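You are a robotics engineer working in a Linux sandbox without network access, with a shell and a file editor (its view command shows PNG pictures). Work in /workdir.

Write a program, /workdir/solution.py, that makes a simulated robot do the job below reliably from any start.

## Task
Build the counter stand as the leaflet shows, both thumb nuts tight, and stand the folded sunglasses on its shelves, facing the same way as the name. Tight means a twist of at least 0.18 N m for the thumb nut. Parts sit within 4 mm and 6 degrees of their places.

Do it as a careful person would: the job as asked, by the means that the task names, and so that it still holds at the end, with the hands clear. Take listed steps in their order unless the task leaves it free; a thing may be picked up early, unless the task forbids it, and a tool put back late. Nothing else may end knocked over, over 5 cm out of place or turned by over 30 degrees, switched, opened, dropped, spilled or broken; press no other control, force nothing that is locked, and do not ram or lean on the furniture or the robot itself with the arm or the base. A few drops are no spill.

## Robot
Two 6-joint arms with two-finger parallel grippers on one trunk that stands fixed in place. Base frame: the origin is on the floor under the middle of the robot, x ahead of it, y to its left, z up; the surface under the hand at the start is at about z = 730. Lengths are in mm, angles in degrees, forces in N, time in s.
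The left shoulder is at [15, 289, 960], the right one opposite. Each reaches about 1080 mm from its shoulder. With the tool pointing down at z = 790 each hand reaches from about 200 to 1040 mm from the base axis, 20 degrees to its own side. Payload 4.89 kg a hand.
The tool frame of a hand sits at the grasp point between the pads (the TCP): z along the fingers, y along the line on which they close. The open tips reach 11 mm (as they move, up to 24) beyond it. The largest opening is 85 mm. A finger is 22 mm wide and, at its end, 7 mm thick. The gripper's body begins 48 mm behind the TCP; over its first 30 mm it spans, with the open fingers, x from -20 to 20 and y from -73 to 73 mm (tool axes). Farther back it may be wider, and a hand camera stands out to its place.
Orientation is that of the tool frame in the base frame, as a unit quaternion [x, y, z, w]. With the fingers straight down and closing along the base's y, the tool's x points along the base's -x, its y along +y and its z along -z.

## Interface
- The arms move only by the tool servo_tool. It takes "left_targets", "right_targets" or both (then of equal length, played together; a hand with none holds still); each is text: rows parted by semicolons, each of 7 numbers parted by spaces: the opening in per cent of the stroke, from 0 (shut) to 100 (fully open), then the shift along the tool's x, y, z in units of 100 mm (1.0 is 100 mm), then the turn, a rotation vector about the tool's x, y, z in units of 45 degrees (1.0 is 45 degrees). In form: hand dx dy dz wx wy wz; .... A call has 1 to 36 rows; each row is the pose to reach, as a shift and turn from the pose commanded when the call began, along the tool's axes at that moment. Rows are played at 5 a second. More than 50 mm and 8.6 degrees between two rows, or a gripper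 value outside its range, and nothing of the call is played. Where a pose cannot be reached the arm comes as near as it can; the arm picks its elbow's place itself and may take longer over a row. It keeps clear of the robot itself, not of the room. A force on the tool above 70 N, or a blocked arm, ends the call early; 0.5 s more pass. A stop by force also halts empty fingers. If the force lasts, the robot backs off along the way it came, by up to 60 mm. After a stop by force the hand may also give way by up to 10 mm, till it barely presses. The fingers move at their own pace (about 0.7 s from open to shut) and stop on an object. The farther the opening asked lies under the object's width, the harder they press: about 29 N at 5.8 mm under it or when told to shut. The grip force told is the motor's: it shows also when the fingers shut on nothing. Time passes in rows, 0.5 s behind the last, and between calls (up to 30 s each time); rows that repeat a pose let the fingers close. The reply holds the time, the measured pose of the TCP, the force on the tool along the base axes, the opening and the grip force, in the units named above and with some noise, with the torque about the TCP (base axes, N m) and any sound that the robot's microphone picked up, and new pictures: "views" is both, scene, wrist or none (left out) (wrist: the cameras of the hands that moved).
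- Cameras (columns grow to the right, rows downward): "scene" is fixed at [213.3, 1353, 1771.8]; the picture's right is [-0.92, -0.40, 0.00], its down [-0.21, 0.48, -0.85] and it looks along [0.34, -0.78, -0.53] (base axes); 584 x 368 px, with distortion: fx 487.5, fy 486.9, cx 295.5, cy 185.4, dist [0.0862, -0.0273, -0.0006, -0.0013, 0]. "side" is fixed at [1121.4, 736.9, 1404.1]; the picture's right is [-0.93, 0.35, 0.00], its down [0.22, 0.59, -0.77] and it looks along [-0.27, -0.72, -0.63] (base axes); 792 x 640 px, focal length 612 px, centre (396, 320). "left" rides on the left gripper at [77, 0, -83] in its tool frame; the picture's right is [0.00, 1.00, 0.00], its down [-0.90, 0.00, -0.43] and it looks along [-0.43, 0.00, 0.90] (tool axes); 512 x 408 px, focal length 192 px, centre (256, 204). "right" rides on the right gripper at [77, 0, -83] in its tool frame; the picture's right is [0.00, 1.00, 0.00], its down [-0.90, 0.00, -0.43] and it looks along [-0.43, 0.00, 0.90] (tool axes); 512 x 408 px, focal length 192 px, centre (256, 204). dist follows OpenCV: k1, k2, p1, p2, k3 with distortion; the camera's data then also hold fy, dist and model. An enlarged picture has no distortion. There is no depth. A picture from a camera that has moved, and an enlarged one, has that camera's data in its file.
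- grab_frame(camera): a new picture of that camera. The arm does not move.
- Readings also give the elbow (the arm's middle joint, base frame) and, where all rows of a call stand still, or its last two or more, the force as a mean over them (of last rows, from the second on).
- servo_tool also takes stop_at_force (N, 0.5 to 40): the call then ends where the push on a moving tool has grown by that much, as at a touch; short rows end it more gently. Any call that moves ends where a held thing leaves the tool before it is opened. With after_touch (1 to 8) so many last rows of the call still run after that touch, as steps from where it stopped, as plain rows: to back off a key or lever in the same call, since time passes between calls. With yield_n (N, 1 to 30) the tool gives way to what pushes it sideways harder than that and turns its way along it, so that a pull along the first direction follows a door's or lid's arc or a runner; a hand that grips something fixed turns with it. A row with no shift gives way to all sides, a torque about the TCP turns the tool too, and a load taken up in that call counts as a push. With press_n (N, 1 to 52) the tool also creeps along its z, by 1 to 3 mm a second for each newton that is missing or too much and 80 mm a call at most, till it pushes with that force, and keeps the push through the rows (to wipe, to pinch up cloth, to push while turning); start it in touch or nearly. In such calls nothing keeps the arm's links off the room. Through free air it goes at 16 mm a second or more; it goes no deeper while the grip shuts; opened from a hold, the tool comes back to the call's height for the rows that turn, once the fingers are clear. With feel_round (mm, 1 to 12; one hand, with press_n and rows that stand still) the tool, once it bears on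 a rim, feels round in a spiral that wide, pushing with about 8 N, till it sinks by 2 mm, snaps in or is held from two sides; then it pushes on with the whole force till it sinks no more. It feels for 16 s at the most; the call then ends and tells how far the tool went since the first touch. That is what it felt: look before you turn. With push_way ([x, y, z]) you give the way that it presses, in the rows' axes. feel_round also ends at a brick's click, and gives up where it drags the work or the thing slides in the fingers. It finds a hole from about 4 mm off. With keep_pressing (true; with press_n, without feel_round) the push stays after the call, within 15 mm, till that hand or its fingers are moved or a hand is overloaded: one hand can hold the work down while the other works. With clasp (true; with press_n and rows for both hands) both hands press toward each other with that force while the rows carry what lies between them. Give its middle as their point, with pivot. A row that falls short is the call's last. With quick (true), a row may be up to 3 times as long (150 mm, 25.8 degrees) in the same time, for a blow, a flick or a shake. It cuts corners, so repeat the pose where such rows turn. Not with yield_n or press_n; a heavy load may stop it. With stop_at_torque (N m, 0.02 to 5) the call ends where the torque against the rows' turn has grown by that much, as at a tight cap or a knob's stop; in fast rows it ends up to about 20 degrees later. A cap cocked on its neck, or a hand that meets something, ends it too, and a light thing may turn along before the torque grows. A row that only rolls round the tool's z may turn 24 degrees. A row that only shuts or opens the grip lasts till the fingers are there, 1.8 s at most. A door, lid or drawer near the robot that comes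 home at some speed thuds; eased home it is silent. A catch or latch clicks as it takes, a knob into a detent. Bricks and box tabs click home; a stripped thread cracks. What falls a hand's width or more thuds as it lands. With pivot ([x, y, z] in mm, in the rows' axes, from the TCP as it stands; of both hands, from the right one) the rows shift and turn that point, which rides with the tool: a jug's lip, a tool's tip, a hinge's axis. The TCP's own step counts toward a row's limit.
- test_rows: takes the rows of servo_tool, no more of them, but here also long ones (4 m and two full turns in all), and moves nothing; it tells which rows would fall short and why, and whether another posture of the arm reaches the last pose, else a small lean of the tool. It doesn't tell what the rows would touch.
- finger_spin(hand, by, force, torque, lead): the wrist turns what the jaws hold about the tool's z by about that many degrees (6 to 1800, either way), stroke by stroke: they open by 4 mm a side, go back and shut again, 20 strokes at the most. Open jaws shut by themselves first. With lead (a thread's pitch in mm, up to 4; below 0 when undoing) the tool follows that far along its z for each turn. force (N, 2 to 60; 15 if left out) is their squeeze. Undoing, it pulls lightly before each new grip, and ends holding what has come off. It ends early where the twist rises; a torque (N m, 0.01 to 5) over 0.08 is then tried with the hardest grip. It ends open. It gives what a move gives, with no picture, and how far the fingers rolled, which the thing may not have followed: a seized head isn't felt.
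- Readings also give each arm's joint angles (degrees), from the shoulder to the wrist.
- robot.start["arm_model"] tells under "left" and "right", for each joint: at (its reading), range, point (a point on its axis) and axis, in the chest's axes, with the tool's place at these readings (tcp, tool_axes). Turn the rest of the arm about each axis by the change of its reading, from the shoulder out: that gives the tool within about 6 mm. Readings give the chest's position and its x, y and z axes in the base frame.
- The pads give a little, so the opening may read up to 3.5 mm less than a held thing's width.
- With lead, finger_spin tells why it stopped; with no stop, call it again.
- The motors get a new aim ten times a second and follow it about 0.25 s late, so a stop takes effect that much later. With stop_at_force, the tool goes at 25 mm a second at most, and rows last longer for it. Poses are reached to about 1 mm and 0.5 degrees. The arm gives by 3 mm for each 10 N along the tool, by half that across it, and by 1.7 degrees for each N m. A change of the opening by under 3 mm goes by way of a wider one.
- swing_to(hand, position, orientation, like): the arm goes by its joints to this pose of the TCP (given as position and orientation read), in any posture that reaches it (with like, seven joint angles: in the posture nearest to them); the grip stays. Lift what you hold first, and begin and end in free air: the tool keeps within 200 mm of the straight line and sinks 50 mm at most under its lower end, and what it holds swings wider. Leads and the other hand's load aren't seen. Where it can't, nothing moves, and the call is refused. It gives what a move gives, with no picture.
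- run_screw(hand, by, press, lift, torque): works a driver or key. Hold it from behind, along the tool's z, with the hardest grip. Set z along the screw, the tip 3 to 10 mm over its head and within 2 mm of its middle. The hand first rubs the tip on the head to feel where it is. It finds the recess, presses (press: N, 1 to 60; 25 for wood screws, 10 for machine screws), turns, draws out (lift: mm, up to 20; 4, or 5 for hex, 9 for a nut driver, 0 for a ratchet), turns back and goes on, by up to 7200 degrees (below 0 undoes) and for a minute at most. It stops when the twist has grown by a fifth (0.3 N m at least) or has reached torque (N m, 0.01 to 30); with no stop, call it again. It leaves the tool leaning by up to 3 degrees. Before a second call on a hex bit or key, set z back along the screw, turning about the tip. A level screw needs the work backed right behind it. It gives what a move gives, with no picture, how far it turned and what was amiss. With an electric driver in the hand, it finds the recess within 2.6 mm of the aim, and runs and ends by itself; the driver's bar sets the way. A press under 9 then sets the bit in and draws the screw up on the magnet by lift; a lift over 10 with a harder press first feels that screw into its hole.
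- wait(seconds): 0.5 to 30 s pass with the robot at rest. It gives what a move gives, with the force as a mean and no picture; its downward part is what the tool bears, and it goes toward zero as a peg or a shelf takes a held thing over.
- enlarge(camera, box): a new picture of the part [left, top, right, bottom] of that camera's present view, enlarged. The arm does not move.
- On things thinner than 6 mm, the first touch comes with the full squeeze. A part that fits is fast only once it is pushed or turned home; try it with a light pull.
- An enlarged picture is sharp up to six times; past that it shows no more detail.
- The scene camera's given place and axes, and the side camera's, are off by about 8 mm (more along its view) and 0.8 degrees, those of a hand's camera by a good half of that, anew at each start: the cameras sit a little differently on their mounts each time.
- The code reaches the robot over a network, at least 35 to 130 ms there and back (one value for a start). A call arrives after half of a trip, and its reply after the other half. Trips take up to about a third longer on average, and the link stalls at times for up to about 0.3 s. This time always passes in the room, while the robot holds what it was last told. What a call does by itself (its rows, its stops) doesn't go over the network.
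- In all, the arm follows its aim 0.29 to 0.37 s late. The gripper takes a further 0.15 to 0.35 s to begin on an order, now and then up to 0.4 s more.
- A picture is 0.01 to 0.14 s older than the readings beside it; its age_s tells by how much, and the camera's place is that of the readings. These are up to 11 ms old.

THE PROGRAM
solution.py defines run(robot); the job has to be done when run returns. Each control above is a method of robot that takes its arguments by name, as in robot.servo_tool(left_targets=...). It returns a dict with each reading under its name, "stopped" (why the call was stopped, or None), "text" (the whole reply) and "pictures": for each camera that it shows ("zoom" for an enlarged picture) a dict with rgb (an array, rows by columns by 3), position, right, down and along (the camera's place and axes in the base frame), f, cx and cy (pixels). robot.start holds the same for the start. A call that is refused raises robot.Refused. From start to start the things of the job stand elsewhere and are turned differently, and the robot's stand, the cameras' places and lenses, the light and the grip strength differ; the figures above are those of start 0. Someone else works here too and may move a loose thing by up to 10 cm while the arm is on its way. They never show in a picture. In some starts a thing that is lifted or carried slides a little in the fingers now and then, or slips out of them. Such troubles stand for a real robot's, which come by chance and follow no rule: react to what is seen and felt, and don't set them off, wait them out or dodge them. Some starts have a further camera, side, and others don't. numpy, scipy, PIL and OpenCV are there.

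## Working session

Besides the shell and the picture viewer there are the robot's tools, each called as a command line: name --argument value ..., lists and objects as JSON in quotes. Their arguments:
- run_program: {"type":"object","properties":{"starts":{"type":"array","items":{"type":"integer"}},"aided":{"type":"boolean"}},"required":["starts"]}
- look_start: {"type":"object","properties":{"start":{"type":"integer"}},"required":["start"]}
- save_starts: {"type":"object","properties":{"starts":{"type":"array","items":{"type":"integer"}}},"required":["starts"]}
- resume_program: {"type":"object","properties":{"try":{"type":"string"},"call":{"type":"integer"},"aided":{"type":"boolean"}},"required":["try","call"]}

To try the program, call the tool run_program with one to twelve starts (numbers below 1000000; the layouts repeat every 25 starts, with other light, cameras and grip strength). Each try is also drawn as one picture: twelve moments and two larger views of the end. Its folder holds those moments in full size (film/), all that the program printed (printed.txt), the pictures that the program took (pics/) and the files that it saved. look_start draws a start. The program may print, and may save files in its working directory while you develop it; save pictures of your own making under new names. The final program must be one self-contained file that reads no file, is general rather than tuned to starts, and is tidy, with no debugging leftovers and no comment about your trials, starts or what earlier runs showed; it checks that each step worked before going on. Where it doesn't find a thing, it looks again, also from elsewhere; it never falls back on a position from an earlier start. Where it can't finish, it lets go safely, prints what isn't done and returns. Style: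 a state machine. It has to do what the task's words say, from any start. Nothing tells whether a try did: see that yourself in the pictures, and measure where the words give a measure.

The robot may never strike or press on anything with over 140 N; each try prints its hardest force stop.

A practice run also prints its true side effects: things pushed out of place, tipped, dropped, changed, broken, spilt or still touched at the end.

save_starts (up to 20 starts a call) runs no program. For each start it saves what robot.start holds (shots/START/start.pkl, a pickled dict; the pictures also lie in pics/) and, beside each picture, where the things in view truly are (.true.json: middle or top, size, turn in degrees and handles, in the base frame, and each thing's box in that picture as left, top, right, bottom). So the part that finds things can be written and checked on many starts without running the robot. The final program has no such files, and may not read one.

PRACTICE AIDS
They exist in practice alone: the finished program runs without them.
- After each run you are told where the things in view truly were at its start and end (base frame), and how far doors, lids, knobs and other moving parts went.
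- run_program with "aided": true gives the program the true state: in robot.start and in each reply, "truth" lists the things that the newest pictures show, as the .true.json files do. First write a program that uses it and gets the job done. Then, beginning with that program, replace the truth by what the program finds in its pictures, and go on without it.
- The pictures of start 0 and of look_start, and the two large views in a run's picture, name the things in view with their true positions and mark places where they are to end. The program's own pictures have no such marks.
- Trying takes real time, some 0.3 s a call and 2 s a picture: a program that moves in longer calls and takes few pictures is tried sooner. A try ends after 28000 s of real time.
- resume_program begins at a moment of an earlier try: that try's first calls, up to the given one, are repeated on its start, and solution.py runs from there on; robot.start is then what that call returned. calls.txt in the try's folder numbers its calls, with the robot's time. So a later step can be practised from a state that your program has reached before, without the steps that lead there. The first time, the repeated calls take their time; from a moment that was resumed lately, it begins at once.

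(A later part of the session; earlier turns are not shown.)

```bash
cd /workdir; cat src/c_parts.py
```

```text
# ---------------------------------------------------------------------------- the parts
# Each part's frame has its origin at the bottom, z up and the front towards -y.

PICK_SLACK, RELEASE_SLACK = 18.0, 10.0
LYING_LEANS = [side * lean for side in (-1, 1) for lean in range(45, 136, 15)]


@dataclass(eq=False)
class Grip:
    """A way to hold a part: the tool frame in the part's frame."""
    tool: np.ndarray
    width: float
    cost: float = 0.0
    spot: tuple = (0, 0, 0)
    slack: float = PICK_SLACK
    skew: np.ndarray = field(default_factory=frame)

    def opening(self, releasing=False):
        return min(self.width + (min(self.slack, RELEASE_SLACK) if releasing else self.slack), STROKE)

    def leaned(self, angle):
        """The grip turned about the line on which it closes."""
        return replace(self, tool=frame(self.spot, self.tool[:3, 1] * angle) @ frame(np.negative(self.spot)) @ self.tool)

    def taken(self):
        """The grip as the hand comes to it, before the closing fingers turn the part square."""
        return replace(self, tool=self.skew @ self.tool)


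def grips_across(axis, width, spots, bites, cost=0.0, leans=range(-180, 180, 15)):
    """Grips that close along `axis` on the spots (place, cost), with the tips `bites` past them."""
    way = Y if axis[2] else -Z
    start = frame_of_axes((0, 0, 0), np.cross(axis, way), axis, way)
    turns = (start @ about(Y, list(leans))[:, None] @ about(Z, [0, 180])).reshape(-1, 4, 4)
    return [Grip(tool, width, cost + extra + 0.04 * (max(bites) - bite), spot)
            for spot, extra in spots for bite in bites
            for tool in frame(spot) @ turns @ along(Z, bite - finger_reach(width))]


def tools_of(grips):
    return np.array([grip.tool for grip in grips]).reshape(-1, 4, 4)


def prism(radius, span, sides=12):
    """Boxes whose union is a regular prism about z, with its corners at the radius."""
    slab = box(radius * np.cos(np.pi / sides), radius * np.sin(np.pi / sides), span)
    return list(about(Z, np.arange(sides // 2) * 360 / sides) @ slab)


def inside(points, boxes):
    if not len(boxes):
        return np.zeros(len(points), bool)
    return (np.abs(carry(inv(boxes), points)) < 1).all(-1).any(0)


def steps_along(half, spacing):
    """Evenly spread points on the line from -half to half."""
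    count = int(np.ceil(2 * length(half) / spacing))
    return np.outer((np.arange(count) + 0.5) / count * 2 - 1, half)


def box_edges(solids, hollows=(), spacing=3.0):
    """The outer edges of the solids less the hollows: rows of a point and the normals on its two sides."""
    rows = []
    for shape, axis in itertools.product([*solids, *hollows], range(3)):
        way, first, second = np.roll(shape[:3, :3].T, -axis, 0)
        signs = np.array(list(itertools.product((-1, 1), repeat=2)))
        for corner in signs @ [first, second]:
            points = shape[:3, 3] + corner + steps_along(way, spacing)
            probes = [points + 0.2 * side for side in signs @ unit(np.array([first, second]))]
            filled = np.array([inside(probe, solids) & ~inside(probe, hollows) for probe in probes])
            normals = -signs[filled.argmax(0), :, None] * unit(np.array([first, second]))
            rows.append(np.concatenate([points[:, None], normals], 1)[filled.sum(0) == 1])
    return np.concatenate(rows)


def rim_edges(middle, first, second, facing, outer=1, count=32, power=2.0):
    """The edge of an oval with the given half axes, on a face with the normal `facing`. A higher power squares it."""
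    angles = np.linspace(0, 2 * np.pi, count, endpoint=False)
    axes, rays = np.array([first, second]), np.column_stack([np.cos(angles), np.sin(angles)])
    points = rays / np.linalg.norm(rays, power, axis=1, keepdims=True)
    normals = unit(np.sign(points) * np.abs(points) ** (power - 1) / length(axes) @ unit(axes))
    return np.stack([middle + points @ axes, outer * normals, np.tile(facing, (count, 1))], 1)


def limb_edges(radius, heights):
    """The lines on a cylinder about z that can form its outline."""
    turns = about(Z, np.arange(0, 360, 15))[:, :3, :3]
    normals = about(Z, [-7.5, 7.5])[:, :3, 0]
    return np.concatenate([np.array([(radius, 0, z), *normals]) @ np.swapaxes(turns, 1, 2) for z in heights])


def box_faces(solids, spacing):
    """The surface of the solids: rows of a point and its normal, as long as the area that it stands for."""
    rows = []
    for shape, axis, sign in itertools.product(solids, range(3), (-1, 1)):
        out, first, second = np.roll(shape[:3, :3].T, -axis, 0)
        grid = (steps_along(first, spacing)[:, None] + steps_along(second, spacing)).reshape(-1, 3)
        points = shape[:3, 3] + sign * out + grid
        normal = sign * unit(out) * length(first) * length(second) / len(grid)
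        rows += [(point, normal) for point in points[~inside(points + 0.2 * unit(normal), solids)]]
    return np.array(rows)


class Shape:
    """What is known of one kind of thing: its solids, its looks and the ways to hold it."""

    def __init__(self, solids, colour, edges=None, faces=None, hull=None, grips=(), symmetry=1):
        self.solids = np.array(solids)
        self.colour = colour
        self.hull = self.solids if hull is None else np.array(hull)
        self.corners = carry(self.hull, CUBE).reshape(-1, 3)
        self.middle = (self.corners.min(0) + self.corners.max(0)) / 2
        self.radius = length(self.corners - self.middle).max()
        self.edges = box_edges(solids) if edges is None else edges
        self.faces = box_faces(solids, self.radius / 10) if faces is None else faces
        self.tall = np.ptp(self.corners[:, 2]) > 60
        self.turns = about(Z, np.arange(symmetry) * 360 / symmetry)
        self.grips = self.admitted(grips)

    def admitted(self, grips):
        """The grips at which nothing but the pads meets the part."""
        if not grips:
            return []
        opened = np.array([gripper_boxes(grip.opening()) for grip in grips])
        shut = np.array([gripper_boxes(grip.width)[2:] for grip in grips])
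        boxes = np.concatenate([opened, along(Z, -20) @ opened, shut], 1)
        tools = tools_of([grip.taken() for grip in grips])
        return list(itertools.compress(grips, clearance(tools[:, None] @ boxes, self.hull, 2) > 0.5))

    def rests(self):
        """The ways in which the part may come to lie on a level surface, upright first."""
        volumes = np.abs(np.linalg.det(self.solids))
        centre = volumes @ place_of(self.solids) / volumes.sum()
        planes = ConvexHull(carry(self.solids, CUBE).reshape(-1, 3)).equations
        heights = -planes @ (*centre, 1)
        rests = [frame()]
        for height, (*down, offset) in sorted(zip(heights, planes.tolist())):
            stable = height < 40 and (planes @ (*(centre + height * np.array(down)), 1)).max() < 1e-3
            if stable and all(((rest @ self.turns)[:, 2, :3] @ down).min() > -0.85 for rest in rests):
                turn = Rotation.align_vectors([-Z], [down])[0].as_rotvec(degrees=True)
                rests.append(frame(-offset * Z, turn))
        return rests


def post(height):
    spots = [((0, 0, height - 14), 0), ((0, 0, height - 30), 0.15)] + [((0, 0, 60), 0.5)] * (height > 100)
    tenon = [((0, 0, height + 10), 0)]
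    grips = [grip for axis in (X, Y) for grip in
             grips_across(axis, 18, spots, [10]) + grips_across(axis, 10.6, tenon, [6], 1.0)
             + grips_across(axis, 18, [((0, 0, z), 0) for z in (height - 14, 52, 20)], [-3, 1, 5], 1.0, LYING_LEANS)]
    body = [box(7, 7, (0, 3)), box(9, 9, (3, height)), box(5.5, 5.5, (height, height + 16.3)),
            box(3.8, 3.8, (height + 16.3, height + 19))]
    edges = np.concatenate([box_edges(body, spacing=2.5), limb_edges(2.85, height + np.arange(21, 30, 1.5))])
    hull = [box(9, 9, (0, height)), box(5.3, 5.3, (height, height + 18)), box(2.8, 2.8, (height + 17, height + 31))]
    return Shape(body, "maple", edges, hull=hull, grips=grips, symmetry=4)


def stud():
    """The end of a post, in the frame of the nut that is tight on it."""
    edges = np.concatenate([limb_edges(2.85, np.arange(1, 9.5, 0.4)), rim_edges(11 * Z, 2.1 * X, 2.1 * Y, Z, count=16)])
    return Shape(prism(2.6, (0, 9)) + prism(1.9, (9, 11)), None, edges)


def upright():
    spots = [((0, 0, 162), 0), ((0, 0, 140), 0.2), ((0, 0, 105), 0.6)]
    body = [box(7, 7, (0, 3)), box(9, 9, (3, 175)), box(7, 7, (175, 178))]
    grips = [grip for axis, cost in ((Y, 0), (X, 0.1)) for grip in
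             grips_across(axis, 18, spots, [10], cost) + grips_across(axis, 18, [((0, 0, z), 0) for z in (140, 90)], [-3, 1, 5], 1.0, LYING_LEANS)]
    return Shape(body, "black", box_edges(body, [box((2.5, 9), 2.6, (28, 175))]), hull=[box(9, 9, (0, 178))], grips=grips)


def shelf():
    lips = [box(79, span, (6, 12)) for span in ((-54, -50.5), (-21.5, -18))]
    solids = [box(12, 12, (0, 20)), box(13.3, (-18, 12), (0, 6)), box(79, (-54, -18), (0, 6)), *lips]
    grips = (grips_across(X, 24, [((0, 0, 14), 0)], [2, 6])
             + grips_across(Y, 66, [((0, -21, 8), 0)], [-1, 2, 5], 0.3)
             + grips_across(Y, 36, [((x, -36, 8), 0) for x in (-60, -36, 36, 60)], [-1, 2, 5], 3.0))
    return Shape(solids, "black", box_edges(solids, [box(6.2, 6.2, (0, 20))], 2.5), grips=grips)


def nut():
    grips = (grips_across(Y, 27.3, [((0, 0, 10), 0)], [5], 3.0, range(90, 271, 15))
             + grips_across(Y, 16.6, [((0, 0, 2), 0)], [2.2], 3.0, [180]) + grips_across(Y, 27.3, [((0, 0, 15), 0)], [6], 2.0, [0]))
    for lean in range(-60, 61, 10):
        bite = (11 - 11 * np.sin(np.radians(abs(lean)))) / np.cos(np.radians(lean))
        grips += grips_across(Y, 27.3, [((0, 0, 15), 0)], [bite], abs(lean) / 40, [lean])
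    rims = [(16, 13.7, Z, 1), (4.5, 13.7, -Z, 1), (0, 8.3, -Z, 1), (16, 3.2, Z, -1), (0, 3.2, -Z, -1)]
    edges = [rim_edges(z * Z, radius * X, radius * Y, facing, outer) for z, radius, facing, outer in rims]
    return Shape(prism(13.5, (4.5, 16)) + prism(8, (0, 4.5)), "brass", np.concatenate(edges + [limb_edges(13.7, range(6, 16))]),
                 hull=[box(13.6, 13.6, (5, 16)), box(9, 9, (0, 5))], grips=grips, symmetry=14)


def mirror():
    spots = [((0, 0, 116), 0)] + [((x, 0, 116), 0.3) for x in (-22, 22)] + [
        ((x, 0, z), 0.8) for x in (-44, 44) for z in (116, 70)]
    rim = [((x, 0, 124), 0.6) for x in (-32, 32)]
    grips = grips_across(Y, 4, spots, [10]) + grips_across(Y, 4, rim, [7], leans=range(-70, 71, 5))
    return Shape([box(58.5, 2, (0, 130))], None, grips=grips, symmetry=2)


def board():
    spots = [((x, 0, 19), abs(x) / 50) for x in (-62, -30, 0, 30, 62)]
    fallen = grips_across(Z, 32, [((x, 0, 16), 0) for x in (-64, -30, 30, 64)], [0, 8], 2.0)
    return Shape([box(80, 14, (0, 32))], "maple", grips=grips_across(Y, 28, spots, [2, 10]) + fallen)


def sunglasses(colour, height, squareness):
    temple = np.array([bar((0, 32.5), (92, 32), 1.5, 3.5), bar((92, 32), (125, 3), 1.5, 3)])
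    frame_parts = along(Z, height / 2 - 21.5) @ np.array([
        *frame((70, 11, 0), 87.7 * Z) @ temple, *frame((-70, 6, 0), -87.5 * Z) @ temple, box(7, 3, (24.5, 33.5)),
        box((65, 71.5), 3, (26.5, 37)), box((-71.5, -65), 3, (26.5, 37)), box((67, 70), (3, 9.5), (29, 36))])
    rims = [rim_edges((x, y, height / 2), (30.5 - inset) * X, (height / 2 - inset) * Z, np.sign(y) * Y, outer, 32, squareness)
            for x in (-36, 36) for y in (-2.5, 2.5) for inset, outer in ((0, 1), (5, -1))]
    edges = np.concatenate(rims + [box_edges(frame_parts, spacing=5)])
    faces = np.concatenate([np.stack([edges[:, 0] - 1.5 * edges[:, 3 - side], edges[:, side]], 1) for side in (1, 2)])
    lenses = [frame((x, 0, height / 2)) @ box(wide, 1, high) for x in (-36, 36) for wide, high in ((24, 7), (15, 14))]
    grips = [grip for x, depth in ((-54, 12), (-24, 19), (0, 18.3), (36, 17), (54, 16))
             for grip in grips_across(Y, depth, [((x, depth / 2 - 3, 32), abs(x) / 100)], [10])]
    grips += [replace(grip, slack=8, cost=grip.cost + 0.8) for grip in grips]
    grips += grips_across(Z, height, [((x, 0, height / 2), 0) for x in (-36, 36)], [-6, -2, 1.5, 8], 2.0)
    return Shape([*frame_parts, *lenses], colour, edges, faces, grips=grips,
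                 hull=[box(71.5, (-3, 16), (27, 43)), box(66, (-3, 16), (0, 27))])


def socket_block(size, places, colour):
    """A slab with square holes; the colour "pit" is that of the holes."""
    slab = [box(size[0] / 2, size[1] / 2, (0, size[2]))]
    holes = [frame((x, y, size[2])) @ box(9.2, 9.2, (-1, 0)) for x, y in places]
    edges = np.concatenate([box_edges(slab, spacing=6), box_edges(slab, holes, 1.6)[len(box_edges(slab, spacing=1.6)):]])
    return Shape(slab, colour, edges, box_faces(holes, 5) if colour == "pit" else None)


def pads():
    """The light plates of the open fingers, in the tool frame, with the edges that face the camera."""
    tip = finger_reach(STROKE)
    plates = list(about(Z, [0, 180]) @ box(11, STROKE / 2 + np.array([1.7, 6.8]), (tip - 36.9, tip - 2.8)))
    edges = box_edges(plates, spacing=1.0)
    return Shape(plates, None, edges[edges[:, 0, 0] > 10.9])


def easel():
    sheet = [about(X, -30) @ box(210, (0, 3), (0, 308))]
    stand = [bar((156, 262), (280, 0), 210, 2), box(209, (64, 230), (0, 100))]
    return Shape(sheet + stand, "paper", box_edges(sheet, spacing=12), box_faces(sheet, 22))


FOOT_HOLES = np.array([(-88, -6), (88, -6), (-62, 48), (62, 48)], float)
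FOOT_HEIGHT = 36.0
FOOT = socket_block((340, 140, FOOT_HEIGHT), FOOT_HOLES, "pit")
BLOCK = socket_block((160, 204, 26), [(-45, -71.5), (45, -71.5), (-45, 3.5), (45, 3.5)], "slate")
BLOCK_PLACES = [("short post", frame((-45, -71.5, 6))), ("long post", frame((45, -71.5, 6))), ("mirror", frame((0, 81, 6))),
                ("upright", frame((-45, 3.5, 6))), ("upright", frame((45, 3.5, 6), 180 * Z))]
SHORT_POST, LONG_POST, STUD, UPRIGHT, SHELF, NUT = post(70), post(125), stud(), upright(), shelf(), nut()
MIRROR, BOARD, EASEL, PADS = mirror(), board(), easel(), pads()
SHAPES = {"easel": EASEL, "foot": FOOT, "block": BLOCK, "short post": SHORT_POST, "long post": LONG_POST,
          "upright": UPRIGHT, "mirror": MIRROR, "orange glasses": sunglasses("orange", 44, 3.6), "nut": NUT, "board": BOARD,
          "shelf": SHELF, "white glasses": sunglasses("white", 42, 2.25)}


@dataclass
class Mark:
    """Columns of points on a face, whose brightness differs from that `aside` of them by more than `contrast`."""
    points: np.ndarray
    aside: np.ndarray
    inward: np.ndarray
    contrast: float


def flips(height, turns):
    """The ways to turn a part that leave its outline as it is."""
    return (frame(height / 2 * Z) @ about(X, [0, 180])[:, None] @ about(Z, turns) @ frame(-height / 2 * Z)).reshape(-1, 4, 4)


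FLIPS = {"board": flips(32, [0, 180]), "upright": flips(178, [0, 90, 180, 270])}
MARKS = {"board": [Mark(np.array([[(x, -14, z) for x in range(-52, 49)] for z in range(10, 23)]), 4 * X, Y, 0.018)]
         + [Mark(np.array([[(side * x, y, 0) for x in range(60, 65)] for y in range(-5, 6)]), 14 * side * X, Z, 0.1)
            for side in (-1, 1)],
         "upright": [Mark(np.array([[(9, 0, z + row) for z in span] for row in range(4)]), 5.7 * side * Y, -X, 0.12)
                     for span in (range(40, 136, 4), range(154, 170, 2)) for side in (-1, 1)]}


@dataclass(eq=False)
class Thing:
    """A thing on the table, or on its `carrier`, from which it comes free when lifted by `rise`.

    It is `unsure` while its marks have yet to tell which way round it is.
    """
    name: str
    pose: np.ndarray
    carrier: "Thing" = None
    rise: float = 15.0
    unsure: bool = False

    @property
    def shape(self):
        return SHAPES[self.name]

    @property
    def corners(self):
        return carry(self.pose, self.shape.corners)

    @property
    def hull(self):
        return self.pose @ self.shape.hull

    def move_to(self, place):
        self.pose, self.carrier, self.rise = place.pose, place.carrier, place.rise


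@dataclass(eq=False)
class Step:
    """One part going to its seat (in the foot's frame), which it enters `entry` higher up.

    `supports` are the numbers of the steps whose parts it goes on, if not on the foot.
    """
    name: str
    seat: np.ndarray
    entry: float
    supports: tuple = ()


STEPS = [Step("short post", frame((-88, -6, 8)), 28), Step("long post", frame((88, -6, 8)), 28),
         Step("shelf", frame((-88, -6, 78)), 31, (0,)), Step("shelf", frame((88, -6, 133)), 31, (1,)),
         Step("nut", frame((-88, -6, 98)), 11, (2,)), Step("nut", frame((88, -6, 153)), 11, (3,)),
         Step("upright", frame((-62, 48, 8)), 28), Step("upright", frame((62, 48, 8), 180 * Z), 28),
         Step("mirror", frame((0, 48, 36)), 150, (6, 7)), Step("board", frame((0, 48, 174)), 12, (6, 7)),
         Step("orange glasses", frame((-88, -48.5, 84)), 6, (2,)),
         Step("white glasses", frame((88, -48.5, 139)), 6, (3,))]
```

```bash
cd /workdir; sed -n 1,330p src/d_vision.py
```

```text
# ---------------------------------------------------------------------------- vision

FRAME_SIZE = np.array([512, 408])
FOCAL = 191.8
EDGE_WAYS = 8
FOUND = 0.2
ARM_DOUBT = np.array([4, 4, 8, 0.5, 0.5, 0.5, 0.8, 0.8, 0.8])
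CONTRASTS = {"brass": ("black", "slate"), "orange": ("black", "slate"), "maple": ("black", "slate"),
             "black": ("maple",), "white": ("black", "maple")}


def ramp(values, zero, one):
    return np.clip((values - zero) / (one - zero), 0, 1)


def all_of(*shares):
    return np.minimum.reduce(shares)


def shifted(shifts):
    """Frames from rows of three shifts and three turns."""
    return frame(shifts[..., :3], shifts[..., 3:])


def sample(image, pixels):
    """The image's values between its pixels."""
    rows = pixels.reshape(-1, pixels.shape[-2], 2).astype(np.float32)
    values = cv2.remap(image, rows, None, cv2.INTER_LINEAR, borderMode=cv2.BORDER_REPLICATE)
    return values.reshape(pixels.shape[:-1] + image.shape[2:])


def tangents_of(edges):
    return unit(np.cross(edges[:, 1], edges[:, 2]))


def showing(edges, eyes):
    """How plainly edges show from the eyes (in their own frame): 1 on the outline, less on a crease."""
    first, second = (eyes @ edges[:, side].T > (edges[:, 0] * edges[:, side]).sum(-1) for side in (1, 2))
    return (first ^ second) + np.float32(0.5) * (first & second & ((edges[:, 1] * edges[:, 2]).sum(-1) < 0.7))


class Picture:
    """A picture from a hand camera, with the boxes of the robot that may hide things in it."""

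    def __init__(self, data, arm, screens):
        self.rgb, self.arm, self.screens = data["rgb"], arm, screens
        self.mount = frame_of_axes(data["position"], data["right"], data["down"], data["along"])
        self.focal, self.centre = data["f"], np.array([data["cx"], data["cy"]]) - 0.5
        self.size = np.array(self.rgb.shape[1::-1])

    @property
    def tool(self):
        return frame(self.arm.errors[6:]) @ self.mount @ inv(CAMERA_MOUNT)

    @property
    def smooth(self):
        return cv2.GaussianBlur(self.rgb.astype(np.float32), (0, 0), 0.8) + 6

    @property
    def tone(self):
        return np.log(self.smooth)

    @property
    def camera(self):
        return self.camera_with(self.arm.errors)

    def camera_with(self, errors):
        return frame(errors[..., 6:]) @ self.mount @ shifted(errors[..., :6])

    def pixels(self, local):
        """Where points in the camera's frame show."""
        return self.focal * local[..., :2] / np.maximum(local[..., 2:], 1) + self.centre

    def project(self, points):
        return self.pixels(carry(inv(self.camera), points))

    def within(self, pixels, margin=3):
        return ((pixels > margin) & (pixels < self.size - 1 - margin)).all(-1)

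    def rays(self, pixels):
        local = np.concatenate([(pixels - self.centre) / self.focal, np.ones_like(pixels[..., :1])], -1)
        return local @ self.camera[:3, :3].T

    def depths(self, boxes):
        """The depth of the nearest box at each pixel."""
        grid = np.stack(np.meshgrid(*(np.arange(1.5, size, 4) for size in self.size)), -1)
        depths = np.full(grid.shape[:2], 1e4, np.float32)
        for shape, corners in zip(boxes, carry(inv(self.camera) @ boxes, CUBE)):
            if corners[:, 2].max() > 0:
                pixels = self.pixels(corners) / 4
                (left, top), (right, bottom) = np.clip([pixels.min(0) - 1, pixels.max(0) + 2], 0, 1e4).astype(int)
                part = np.s_[top:bottom, left:right]
                depths[part] = np.minimum(depths[part], first_hit(self.camera[None, :3, 3], self.rays(grid[part]), shape[None]))
        return cv2.resize(cv2.erode(depths, np.ones((2, 2))), self.size, interpolation=cv2.INTER_NEAREST)

    def tint(self, colour):
        """For each pixel, from 0 to 1, how well it fits a material. Colours count relative to the table's."""
        red, light, blue = np.moveaxis(self.tone - self.arm.table_tone, -1, 0)
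        red, blue = red - light, blue - light
        match colour:
            case "table":
                return all_of(ramp(abs(blue), 0.07, 0.045), ramp(abs(red), 0.05, 0.03), ramp(light, -0.7, -0.5))
            case "maple":
                return all_of(ramp(red - blue, 0.08, 0.14), ramp(red, 0.025, 0.05), ramp(blue, -0.33, -0.25), ramp(red, 0.22, 0.15))
            case "slate":
                return all_of(ramp(blue - red, 0.16, 0.23), ramp(light, -1.5, -1.2))
            case "black":
                glossy = all_of(ramp(blue, 0.02, 0.045), ramp(light, -0.1, -0.3), ramp(blue - red, 0.23, 0.17))
                return np.maximum(all_of(ramp(light, -0.8, -1.2), ramp(blue, -0.1, 0)), glossy)
            case "brass":
                glaring = all_of(ramp(light, 0.2, 0.3), ramp(blue, -0.04, -0.09), ramp(red, 0.04, 0.02))
                return np.maximum(all_of(ramp(blue, -0.17, -0.33), ramp(red + 0.15 * blue, 0.22, 0.14)), glaring)
            case "orange":
                return ramp(red + 0.15 * blue, 0.14, 0.3)
            case "paper":
                paper = all_of(ramp(blue, 0.025, 0.045), ramp(light, -0.7, -0.5), ramp(blue - red, 0.15, 0.11))
                return cv2.morphologyEx(cv2.medianBlur(paper, 5), cv2.MORPH_CLOSE, self.disc(90))
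            case "white":
                plain = cv2.morphologyEx(cv2.GaussianBlur(blue, (0, 0), 1.5), cv2.MORPH_OPEN, self.disc(40))
                return all_of(ramp(blue - np.clip(plain, -0.02, 0.03), 0.015, 0.04), ramp(light, -0.95, -0.7))
            case "pit":
                depth = cv2.morphologyEx(light, cv2.MORPH_BLACKHAT, self.disc(40))
                return all_of(ramp(depth, 0.1, 0.3), ramp(blue, 0.06, 0.02), ramp(red, 0.08, 0.05))

    def disc(self, size):
        """A patch that covers about `size` of the table."""
        return np.ones([int(size * self.focal / (self.mount[2, 3] - TABLE_HEIGHT)) | 1] * 2, np.uint8)

    def relief(self):
        """The picture scaled so that its grain has slopes of about 1, and less where it is bright."""
        smooth = self.smooth
        grain = max(np.percentile(np.abs(np.gradient(smooth, axis=1)), 35), 0.12)
        return np.log(smooth + 100) * np.float32(100 / grain)

    def edge_distances(self):
        """For each of the ways an edge can run, each pixel's distance from the nearest such edge, in quarter pixels."""
        dx, dy = (cv2.Sobel(self.relief, cv2.CV_32F, *order) for order in ((1, 0), (0, 1)))
        edges = cv2.Canny(dx.astype(np.int16), dy.astype(np.int16), 36, 72, L2gradient=True) > 0
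        ways = np.arctan2(2 * (dx * dy).sum(-1), (dx ** 2 - dy ** 2).sum(-1)) / 2 + np.pi / 2
        near = [edges & (np.cos(2 * (ways - k * np.pi / EDGE_WAYS)) > 0.75) for k in range(EDGE_WAYS)]
        distances = (cv2.distanceTransform((~mask).astype(np.uint8), cv2.DIST_L2, 3) for mask in near)
        return np.array([np.minimum(4 * np.minimum(plane, 64) + 0.5, 255).astype(np.uint8) for plane in distances])

    def edge_matches(self, edges, pose, reach, boxes):
        """Seeks the plain edges of a thing within `reach`: their points, normals, image places and weights."""
        eye = place_of(self.camera)
        points = carry(pose, edges[:, 0])
        pixels = self.project(points)
        ways = self.project(points + tangents_of(edges) @ pose[:3, :3].T) - pixels
        scales = self.focal / np.maximum((points - eye) @ self.camera[:3, 2], 1)
        weights = showing(edges, place_of(inv(pose) @ self.camera)) * self.within(pixels, 5) * length(ways) / scales
        live = weights > 0.15
        live[live] = ~hidden(eye, points[live], boxes)
        if not live.any():
            return None
        pixels, ways, scales = pixels[live], unit(ways[live]), scales[live]
        normals, span = ways[:, ::-1] * (1, -1), np.maximum(reach * scales, 2.0)
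        shares = np.linspace(-1, 1, 25)
        line = pixels[:, None] + np.multiply.outer(span, shares)[..., None] * normals[:, None]
        low, high = (sum(sample(self.relief, line + (aside * ways + side * normals)[:, None]) for aside in (-1.5, 0, 1.5))
                     for side in (-0.5, 0.5))
        slopes = length(high - low) / 3
        before, middle, after = slopes[:, :-2], slopes[:, 1:-1], slopes[:, 2:]
        merits = ((middle > before) & (middle >= after) & (middle > 4.5)) * np.sqrt(middle) * np.exp(-shares[1:-1] ** 2)
        best = np.arange(len(line)), merits.argmax(1)
        fine = (before - after)[best] / np.minimum(2 * (before + after - 2 * middle)[best], -1e-9)
        offsets = span * (shares[1:-1][best[1]] + np.clip(fine, -0.5, 0.5) * (shares[1] - shares[0]))
        found = (merits[best] > 0) * ramp(middle[best], 3, 25)
        return Matches(self, edges[live, 0], normals / np.hypot(0.25 * scales, 0.45)[:, None],
                       pixels + offsets[:, None] * normals, weights[live], found)


@dataclass
class Matches:
    """Points on a thing's edges and where a picture shows them. The normals scale pixels to likely errors.

    They are `on_hand` if the points are given in the frame of the tool that carries the camera.
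    """
    picture: Picture
    points: np.ndarray
    normals: np.ndarray
    pixels: np.ndarray
    weights: np.ndarray
    found: np.ndarray
    on_hand: bool = False

    def misses(self, poses, errors):
        if self.on_hand:
            local = carry(inv(CAMERA_MOUNT @ shifted(errors[..., :6])), self.points)
        else:
            local = carry(inv(self.picture.camera_with(errors)) @ poses, self.points)
        return ((self.picture.pixels(local) - self.pixels) * self.normals).sum(-1)


class View:
    """A picture made ready to judge poses of one shape by its colour and its edges."""

    def __init__(self, picture, shape, depths, bare):
        """`depths` are those of the other things; `bare` marks where the background is plain."""
        self.picture, self.shape, self.depths = picture, shape, depths
        gain = 2 * picture.tint(shape.colour) - 1 if shape.colour else 0 * depths
        self.gain = np.where(bare, gain, np.minimum(gain, 0.2))
        self.edge_gain = np.where(bare, 1, 0.6).astype(np.float32)
        self.spill = np.maximum(gain, 0) * bare
        self.likely = self.gain > 0.4 if shape.colour else bare
        self.keep(shape.edges, shape.faces, np.zeros((0, 3)))

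    def keep(self, edges, faces, halo):
        """Takes samples of the shape's edges and faces, and of the points round it, to judge by."""
        rng = np.random.default_rng(0)
        self.edges, self.faces, self.halo = (rng.permutation(rows)[:240].astype(np.float32) for rows in (edges, faces, halo))
        self.mean_area = length(self.shape.faces[:, 1]).sum() / 4 * len(self.faces) / len(faces)

    def focus(self, pose):
        """Leaves out what the shape itself hides at about this pose, and adds points just beyond its outline."""
        eye, solids = place_of(inv(pose) @ self.picture.camera), self.shape.solids
        edges, faces = (rows[~hidden(eye, rows[:, 0] + 1.5 * unit(rows[:, 1:].sum(1)), solids)]
                        for rows in (self.shape.edges, self.shape.faces))
        halo = edges[:, 0] + (2 + 2 * length(eye) / self.picture.focal) * unit(edges[:, 1:].sum(1))
        if len(edges) and len(faces):
            self.keep(edges, faces, halo[np.isinf(first_hit(eye[None], halo - eye, grown(solids, 1)))])

    def proposals(self, rest, heights, tilt, count, rng):
        """Shifts that put some point of the shape on a patch of its colour.

        The shape lies as in `rest`, with its middle at one of the heights, and is propped up by about `tilt`.
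        """
        pixels = np.argwhere(self.likely)[:, ::-1].astype(float)
        if not len(pixels):
            return np.zeros((0, 6))
        turns = about(Z, rng.uniform(-180, 180, count)) @ frame(turn=rng.normal(size=(count, 3)) * (tilt, tilt, 0))
        corners = carry(rest, self.shape.corners)
        heights = rng.choice(heights, count) + corners[:, 2].min() - carry(turns, corners)[..., 2].min(1)
        points = carry(turns @ rest, rng.choice(self.faces[:, 0], count)[:, None])[:, 0]
        eye, rays = place_of(self.picture.camera), self.picture.rays(rng.choice(pixels, count))
        places = eye + rays * ((heights + points[:, 2] - eye[2]) / rays[:, 2])[:, None] - points
        return np.column_stack([places, turn_of(turns)])

    def locate(self, relative, points):
        """For each pose and point: the ray's slopes, the depth, the pixel's index and whether it is in sight."""
        picture = self.picture
        x, y, depth = np.moveaxis(relative[:, :3, :3] @ points.T + relative[:, :3, 3:], 1, 0)
        depth = np.maximum(depth, 1)
        slopes, seen, index = (x / depth, y / depth), depth > 20, 0
        for slope, centre, size, stride in zip(slopes, picture.centre, picture.size, (1, picture.size[0])):
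            pixel = (slope * float(picture.focal) + float(centre + 0.5)).astype(np.int32)
            seen &= (pixel > 1) & (pixel < size - 2)
            index = index + pixel * np.int32(stride)
        index *= seen
        return slopes, depth, index, seen & (depth < self.depths.take(index) + 3)

    def agreement(self, poses, tolerance):
        """For each pose: how much speaks for it, and how much of the shape is in sight (about 1 if all)."""
        relative = (inv(self.picture.camera) @ poses).astype(np.float32)
        middles = carry(relative, self.shape.middle[None])[:, 0]
        margin = -0.7 * self.shape.radius * self.picture.focal / np.maximum(middles[:, 2:], 20)
        live = self.picture.within(self.picture.pixels(middles), margin)
        scores, relative = np.zeros((2, len(poses))), relative[live]
        eyes = place_of(inv(relative))

        (right, down), depth, index, seen = self.locate(relative, self.edges[:, 0])
        dx, dy, dz = np.moveaxis(relative[:, :3, :3] @ tangents_of(self.edges).T, 1, 0)
        dx, dy = dx - dz * right, dy - dz * down
        bins = (np.arctan2(dy, dx) * (EDGE_WAYS / np.pi) + 2 * EDGE_WAYS + 0.5).astype(np.int32) % EDGE_WAYS
        distances = self.picture.edge_distances.take(bins * self.depths.size + index) / np.float32(4)
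        hits = np.maximum(1 - distances / (float(tolerance * self.picture.focal) / depth + 1.5), -0.3)
        weights = showing(self.edges, eyes) * np.hypot(dx, dy)
        weights *= seen / (weights.sum(1, keepdims=True) + 1e-9)
        scores[:, live] = (weights * hits * self.edge_gain.take(index)).sum(1), weights.sum(1)

        *_, index, seen = self.locate(relative, self.faces[:, 0])
        areas = seen * np.maximum(eyes @ self.faces[:, 1].T - (self.faces[:, 0] * self.faces[:, 1]).sum(-1), 0)
        scale = 1 / (self.mean_area * length(middles[live]))
        scores[:, live] += scale * (areas * self.gain.take(index)).sum(1), scale * areas.sum(1)

        *_, index, seen = self.locate(relative, self.halo)
        scores[0, live] -= (seen * self.spill.take(index)).sum(1) / (len(self.halo) + 1)
        return scores / 2


@dataclass
class Guess:
    """A shape's supposed pose, and how far it may be off along and about the axes of a pivot."""
    shape: Shape
    pose: np.ndarray
    pivot: np.ndarray
    doubt: np.ndarray

    def poses(self, shifts):
        return self.pivot @ shifted(shifts) @ inv(self.pivot) @ self.pose

    def search(self, views, shifts=None, scatter=None):
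        """The shift that the views speak for most, by random search from the given or from likely shifts."""
        rng = np.random.default_rng(1)
        doubt = np.asarray(self.doubt, float)
        if shifts is None:
            shifts, scatter = rng.normal(size=(600, 6)) * doubt * np.linspace(0, 1.5, 600)[:, None], doubt * 0.4
        shifts = shifts[:, None]
        for chains, share in ((60, 1), (30, 0.8), (16, 0.6), (10, 0.45), (6, 0.3), (4, 0.2), (2, 0.12), (1, 0.1), (1, 0)):
            flat = shifts.reshape(-1, 6)
            tolerance = 1 + share * min(np.max(scatter), 4)
            poses = self.poses(flat)
            gains, sights = np.hstack([sum(view.agreement(batch, tolerance) for view in views)
                                       for batch in np.array_split(poses, len(poses) // 1000 + 1)])
            scores = (gains / (sights + 0.4) - 0.004 * ((flat / np.maximum(doubt, 1e-6)) ** 2).sum(1)).reshape(shifts.shape[:2])
            best = shifts[np.arange(len(shifts)), scores.argmax(1)][np.argsort(-scores.max(1))]
            cells = np.round(best / (6 * share * scatter + 1e-3))
            best = best[np.sort(np.unique(cells, axis=0, return_index=True)[1])[:chains]]
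            count = 10 + 100 // chains
            shifts = best[:, None] + rng.normal(size=(len(best), count, 6)) * scatter * share * (np.arange(count) > 0)[:, None]
        return best[0]

    def matches(self, picture, pose, reach, boxes):
        screens = np.concatenate([picture.screens, boxes, pose @ self.shape.solids])
        return picture.edge_matches(self.shape.edges, pose, reach, screens)

    def adjust(self, matches, shift, reach, arms=()):
        """Fits the shift to the matches, and with it the errors of `arms`. Also gives the misses."""
        doubt = np.concatenate([self.doubt] + [ARM_DOUBT] * len(arms))
        values = np.concatenate([shift] + [arm.errors for arm in arms])
        count = sum(len(match.points) for match in matches)
        matches = matches + [match for arm in arms for match in arm.landmarks]
        probes = np.vstack([0 * doubt, 0.01 * np.eye(len(doubt))])
        weights = np.concatenate([match.weights * match.found for match in matches])
        for _ in range(4):
            shifts, *errors = np.split(values + probes, range(6, len(doubt), 9), 1)
            poses, errors = self.poses(shifts), dict(zip(arms, errors))
            misses = np.hstack([match.misses(poses, errors.get(match.picture.arm, match.picture.arm.errors))
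```

```bash
cd /workdir; sed -n 331,600p src/d_vision.py
```

```text
                                for match in matches])
            slopes = (misses[1:] - misses[0]) * 100 * doubt[:, None]
            trust = 0.15 * weights / (1 + (misses[0] / reach) ** 2) ** 1.5
            values -= doubt * np.linalg.solve((slopes * trust) @ slopes.T + np.eye(len(doubt)),
                                              slopes @ (trust * misses[0]) + values / np.maximum(doubt, 1e-9))
        for arm, errors in zip(arms, values[6:].reshape(-1, 9)):
            arm.errors = errors
        return values[:6], misses[0, :count]

    def polish(self, pictures, boxes, shift, reaches=(2.5, 1.5, 1, 1), arms=()):
        """Draws the shape's edges onto those in the pictures."""
        quality = 0.0
        for reach in reaches:
            matches = list(filter(None, (self.matches(picture, self.poses(shift), reach, boxes) for picture in pictures)))
            if matches:
                shift, misses = self.adjust(matches, shift, reach, arms)
                hits = (np.concatenate([match.found for match in matches]) > 0) & (np.abs(misses) < 2)
                quality = np.average(hits, weights=np.concatenate([match.weights for match in matches]))
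        return Fit(self.poses(shift), quality)


@dataclass
class Fit:
    """A measured pose, the share of its edges that were found, how well it agrees and how much of it shows."""
    pose: np.ndarray
    quality: float = 0.0
    agreement: float = 0.0
    sight: float = 0.0

    @property
    def worth(self):
        return self.agreement * min(2 * self.sight, 1)

    @property
    def plausible(self):
        return self.worth > 0.12


class Scene:
    """The table and the things on it, and the ways to find them in pictures."""

    def __init__(self):
        self.table = TABLE_HEIGHT
        self.table_outline = None
        self.things = []

    def named(self, name):
        return [thing for thing in self.things if thing.name == name]

    @property
    def foot(self):
        return self.named("foot")[0]

    def solids(self, *without):
        return np.concatenate([np.zeros((0, 4, 4))] + [t.pose @ t.shape.solids for t in self.things if t not in without])

    def find_table(self, pictures):
        """Learns the table's colour in each camera, and its outline."""
        grid = np.stack(np.meshgrid(np.arange(400.0, 1500, 5), np.arange(-1100.0, 1100, 5), self.table), -1)[:, :, 0]
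        middle = grid[(np.abs(grid - (850, -50, self.table)) < (200, 450, 1)).all(-1)]
        for arm in {picture.arm for picture in pictures}:
            own = [(picture, picture.project(middle)) for picture in pictures if picture.arm is arm]
            tones = np.concatenate([sample(picture.tone, pixels[None])[0, picture.within(pixels)] for picture, pixels in own])
            arm.table_tone = np.median(tones - tones[:, 1:2], 0) + np.median(tones[:, 1])
        top = np.max([sample(p.tint("table"), p.project(grid)) * p.within(p.project(grid)) for p in pictures], 0)
        top = cv2.morphologyEx((top > 0.5).astype(np.uint8), cv2.MORPH_OPEN, np.ones((7, 7)))
        _, labels, sizes, _ = cv2.connectedComponentsWithStats(top)
        self.table_outline = cv2.convexHull(grid[labels == 1 + sizes[1:, -1].argmax(), :2].astype(np.float32))

    def table_mask(self, picture):
        """Where a picture shows the table top, or things in front of it."""
        corners = np.insert(self.table_outline[:, 0], 2, self.table, 1)
        local = carry(inv(picture.camera), np.concatenate(np.linspace(corners, np.roll(corners, 1, 0), 20)))
        mask = np.zeros(picture.size[::-1], np.uint8)
        if (local[:, 2] > 15).sum() > 2:
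            cv2.fillConvexPoly(mask, cv2.convexHull(picture.pixels(local[local[:, 2] > 15]).astype(np.int32)), 1)
        return cv2.erode(mask, np.ones((9, 9))) > 0

    def views(self, shape, pictures, *without):
        """The pictures made ready for a shape, allowing for all things but those named."""
        unlike = CONTRASTS.get(shape.colour, ()) + ("pit",)
        plain = [thing for thing in self.things if thing.shape.colour in unlike]
        rest = [thing for thing in self.things if thing not in plain]
        aloft = shape in (EASEL, PADS) or any(picture.arm.load in without for picture in pictures)
        views = []
        for picture in pictures:
            robot = picture.depths(picture.screens)
            clutter, backdrop = (picture.depths(self.solids(*without, *others)) for others in (plain, rest))
            bare = (clutter > 5000) & ((robot > 5000) | ("black" in unlike))
            if not aloft:
                bare &= self.table_mask(picture) | (backdrop < 5000)
            views.append(View(picture, shape, np.minimum.reduce([robot, clutter, backdrop]), bare))
        return views

    def find(self, shape, pictures, *without, fallen=False):
        """The best place for a shape: upright on the table or, if it has fallen, lying or leaning anywhere."""
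        views = self.views(shape, pictures, *without)
        if not fallen:
            return self.scan(views, without, frame(), [self.table])
        levels = [self.table] + [base.corners[:, 2].max() for base in self.named("foot") + self.named("block")]
        lying, leaning = (max((self.scan(views, without, rest, levels, tilt) for rest in shape.rests), key=Fit.worth.fget)
                          for tilt in (0, 20))
        return leaning if leaning.worth > lying.worth + 0.06 else lying

    def scan(self, views, without, rest, levels, tilt=0):
        """The best fit of the views' shape where it lies as in `rest` on one of the levels, propped up by about `tilt`."""
        shape, rng = views[0].shape, np.random.default_rng(2)
        middle = carry(rest, shape.middle[None])[0]
        rest, areas = frame(-middle) @ rest, np.sqrt([view.likely.sum() for view in views])
        counts = 3000 * len(levels) * areas / (areas.sum() + 1e-9)
        shifts = np.concatenate([view.proposals(rest, levels + middle[2], tilt, int(count) + 1, rng)
                                 for view, count in zip(views, counts)])
        if not len(shifts):
            return Fit(frame())
        free = np.array([1, 1, tilt > 0, tilt > 0, tilt > 0, 1])
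        scatter = (3 + shape.radius / 25) * np.repeat([1, 80 / shape.radius], 3)
        guess = Guess(shape, rest, frame(), np.full(6, 1e4))
        guess = self.resting(shape, guess.poses(guess.search(views, shifts, scatter * free)), 5)
        return self.confirm(replace(guess, doubt=np.repeat(guess.doubt[[0, 5]], 3) * free), views, without)

    def resting(self, shape, pose, doubt):
        """The guess that a shape lies on the table near a pose."""
        pivot = frame(carry(pose, shape.middle[None])[0])
        return Guess(shape, pose, pivot, np.array([doubt, doubt, 0, 0, 0, min(60 * doubt / shape.radius, 20)]))

    def confirm(self, guess, views, without):
        views = [copy.copy(view) for view in views if view.agreement(guess.pose[None], 1)[1, 0] > 0]
        if not views:
            return Fit(guess.pose)
        for view in views:
            view.focus(guess.pose)
        fit = guess.polish([view.picture for view in views], self.solids(*without), guess.search(views))
        score, fit.sight = sum(view.agreement(fit.pose[None], 1)[:, 0] for view in views)
        fit.agreement = score / max(fit.sight, 0.05)
        return fit

    def measure(self, guess, pictures, *without):
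        """The pose near a guess that the pictures show."""
        return self.confirm(guess, self.views(guess.shape, pictures, *without), without)

    def expected(self, thing, doubt):
        """The guess that a thing is still about where it was."""
        if not thing.carrier:
            return self.resting(thing.shape, thing.pose, doubt)
        return Guess(thing.shape, thing.pose, thing.pose @ along(Z, 14), np.array([doubt, doubt, doubt, 1.5, 1.5, 2]))

    def riders(self, thing):
        return [other for other in self.things if other.carrier is thing]

    def relocate(self, thing, pictures, fallen=False):
        """Brings the poses of a thing and of its riders up to date. Tells whether the pictures show it."""
        riders = self.riders(thing)
        fit = self.measure(self.expected(thing, 3), pictures, thing)
        if fallen or fit.worth < 0.4 and fit.sight > 0.3 and not thing.carrier:
            elsewhere = self.find(thing.shape, pictures, thing, *riders, fallen=fallen)
            if elsewhere.worth > max(fit.worth + (0.12 if thing.carrier or not fallen else 0), FOUND):
                fit, thing.carrier, thing.rise, thing.unsure = elsewhere, None, Thing.rise, thing.name in MARKS
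                if thing.shape is BLOCK:
                    fit.pose = min(fit.pose @ about(Z, [0, 180]), key=lambda pose: apart(pose, thing.pose)[1])
        if fit.plausible:
            for rider in riders:
                rider.pose = fit.pose @ inv(thing.pose) @ rider.pose
            thing.pose = fit.pose
        return fit.plausible

    def lacking(self, name):
        wanted = max(1, sum(step.name == name for step in STEPS))
        return wanted - len(self.named(name))

    def discover(self, name, pictures, fallen=False):
        """Adds the things of a name that are still lacking, as far as the pictures show them."""
        for _ in range(self.lacking(name)):
            fit = self.find(SHAPES[name], pictures, fallen=fallen)
            if fit.worth > FOUND:
                self.things.append(Thing(name, fit.pose, unsure=name in MARKS))
                if name == "block":
                    self.unpack(self.things[-1], pictures)

    def spot_foot(self, picture):
        """The foot's pose, if a picture shows its four holes."""
        _, _, sizes, middles = cv2.connectedComponentsWithStats((picture.tint("pit") > 0.5).astype(np.uint8))
        eye, rays = place_of(picture.camera), picture.rays(middles)
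        depths = (self.table + FOOT_HEIGHT - eye[2]) / rays[:, 2]
        areas = sizes[:, 4] * (depths / picture.focal) ** 2 / -rays[:, 2]
        holes = (eye + rays * depths[:, None])[(areas > 120) & (areas < 600) & (sizes[:, 4] > 0.3 * sizes[:, 2:4].max(1) ** 2)]
        for left, right in itertools.permutations(holes - FOOT_HEIGHT * Z, 2):
            x = unit(right - left)
            pose = frame_of_axes((left + right) / 2, x, np.cross(Z, x), Z) @ along(Y, -FOOT_HOLES[0, 1])
            if length(carry(pose, np.insert(FOOT_HOLES, 2, FOOT_HEIGHT, 1))[:, None] - holes).min(1).max() < 8:
                return pose
        return None

    def unpack(self, block, pictures):
        """Adds the parts that stand in the block, which also tell which way round it is."""
        options = []
        for pose in block.pose @ about(Z, [0, 180]):
            parts = [Thing(name, pose @ place, block, 26) for name, place in BLOCK_PLACES]
            fits = [self.measure(self.expected(part, 1.5), pictures) for part in parts]
            options.append((sum(fit.worth for fit in fits), pose, parts, fits))
        _, block.pose, parts, fits = max(options, key=lambda option: option[0])
        self.things += [part for part, fit in zip(parts, fits) if fit.agreement > 0]

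    def find_pads(self, picture):
        """Finds a hand's own pads in its picture, as landmarks for the fit of its camera's error."""
        picture.screens = picture.screens[:0]
        guess = Guess(PADS, picture.tool, picture.tool, np.repeat([6, 0.6], 3))
        fit = self.measure(guess, [picture])
        if fit.quality > 0.7:
            match = guess.matches(picture, fit.pose, 1, picture.screens)
            picture.arm.landmarks = [replace(match, weights=8 * match.weights, on_hand=True)]

    def calibrate(self, pictures):
        """Fits the errors of the arms, and the foot's pose, to pictures of the foot."""
        spotted = {picture: pose for picture in pictures if (pose := self.spot_foot(picture)) is not None}
        if not spotted:
            return False
        poses = np.array(list(spotted.values()))
        pose = poses[length(place_of(poses)[:, None] - place_of(poses)).sum(1).argmin()]
        others = self.named("foot")
        boxes, arms = self.solids(*others), list(dict.fromkeys(picture.arm for picture in pictures))
        guess = Guess(FOOT, pose, pose, np.array([10, 10, 3, 0.05, 0.05, 3]))
        singles = {picture: self.measure(self.resting(FOOT, own, 3), [picture], *others) for picture, own in spotted.items()}
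        matches = [guess.matches(picture, fit.pose, 3, boxes) for picture, fit in singles.items()]
        shift = guess.adjust(list(filter(None, matches)), np.zeros(6), 12, arms)[0]
        fit = guess.polish(pictures, boxes, shift, (6, 4, 3, 2, 1.5, 1, 1), arms)
        self.things = [thing for thing in self.things if thing not in others] + [Thing("foot", fit.pose)]
        return fit.quality > 0.5

    def markings(self, thing, pose, pictures):
        """How far the pictures show the marks of a thing where this pose has them (below zero: they are missing)."""
        signs = []
        for picture, mark in itertools.product(pictures, MARKS[thing.name]):
            points, eye = carry(pose, np.array([mark.points, mark.points + mark.aside])), place_of(picture.camera)
            if unit(points.mean((0, 1, 2)) - eye) @ pose[:3, :3] @ mark.inward > 0.35:
                pixels, screens = picture.project(points), np.concatenate([picture.screens, self.solids(thing)])
                seen = (picture.within(pixels) & ~hidden(eye, points, screens)).all((0, 1))
                if seen.mean() > 0.4:
                    on, beside = sample(picture.tone, pixels)[..., 1].mean(1)
                    signs.append(np.median(np.abs(on - beside)[seen]) / mark.contrast)
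        return np.clip(np.array(signs) - 1, -1, 1).sum()
```

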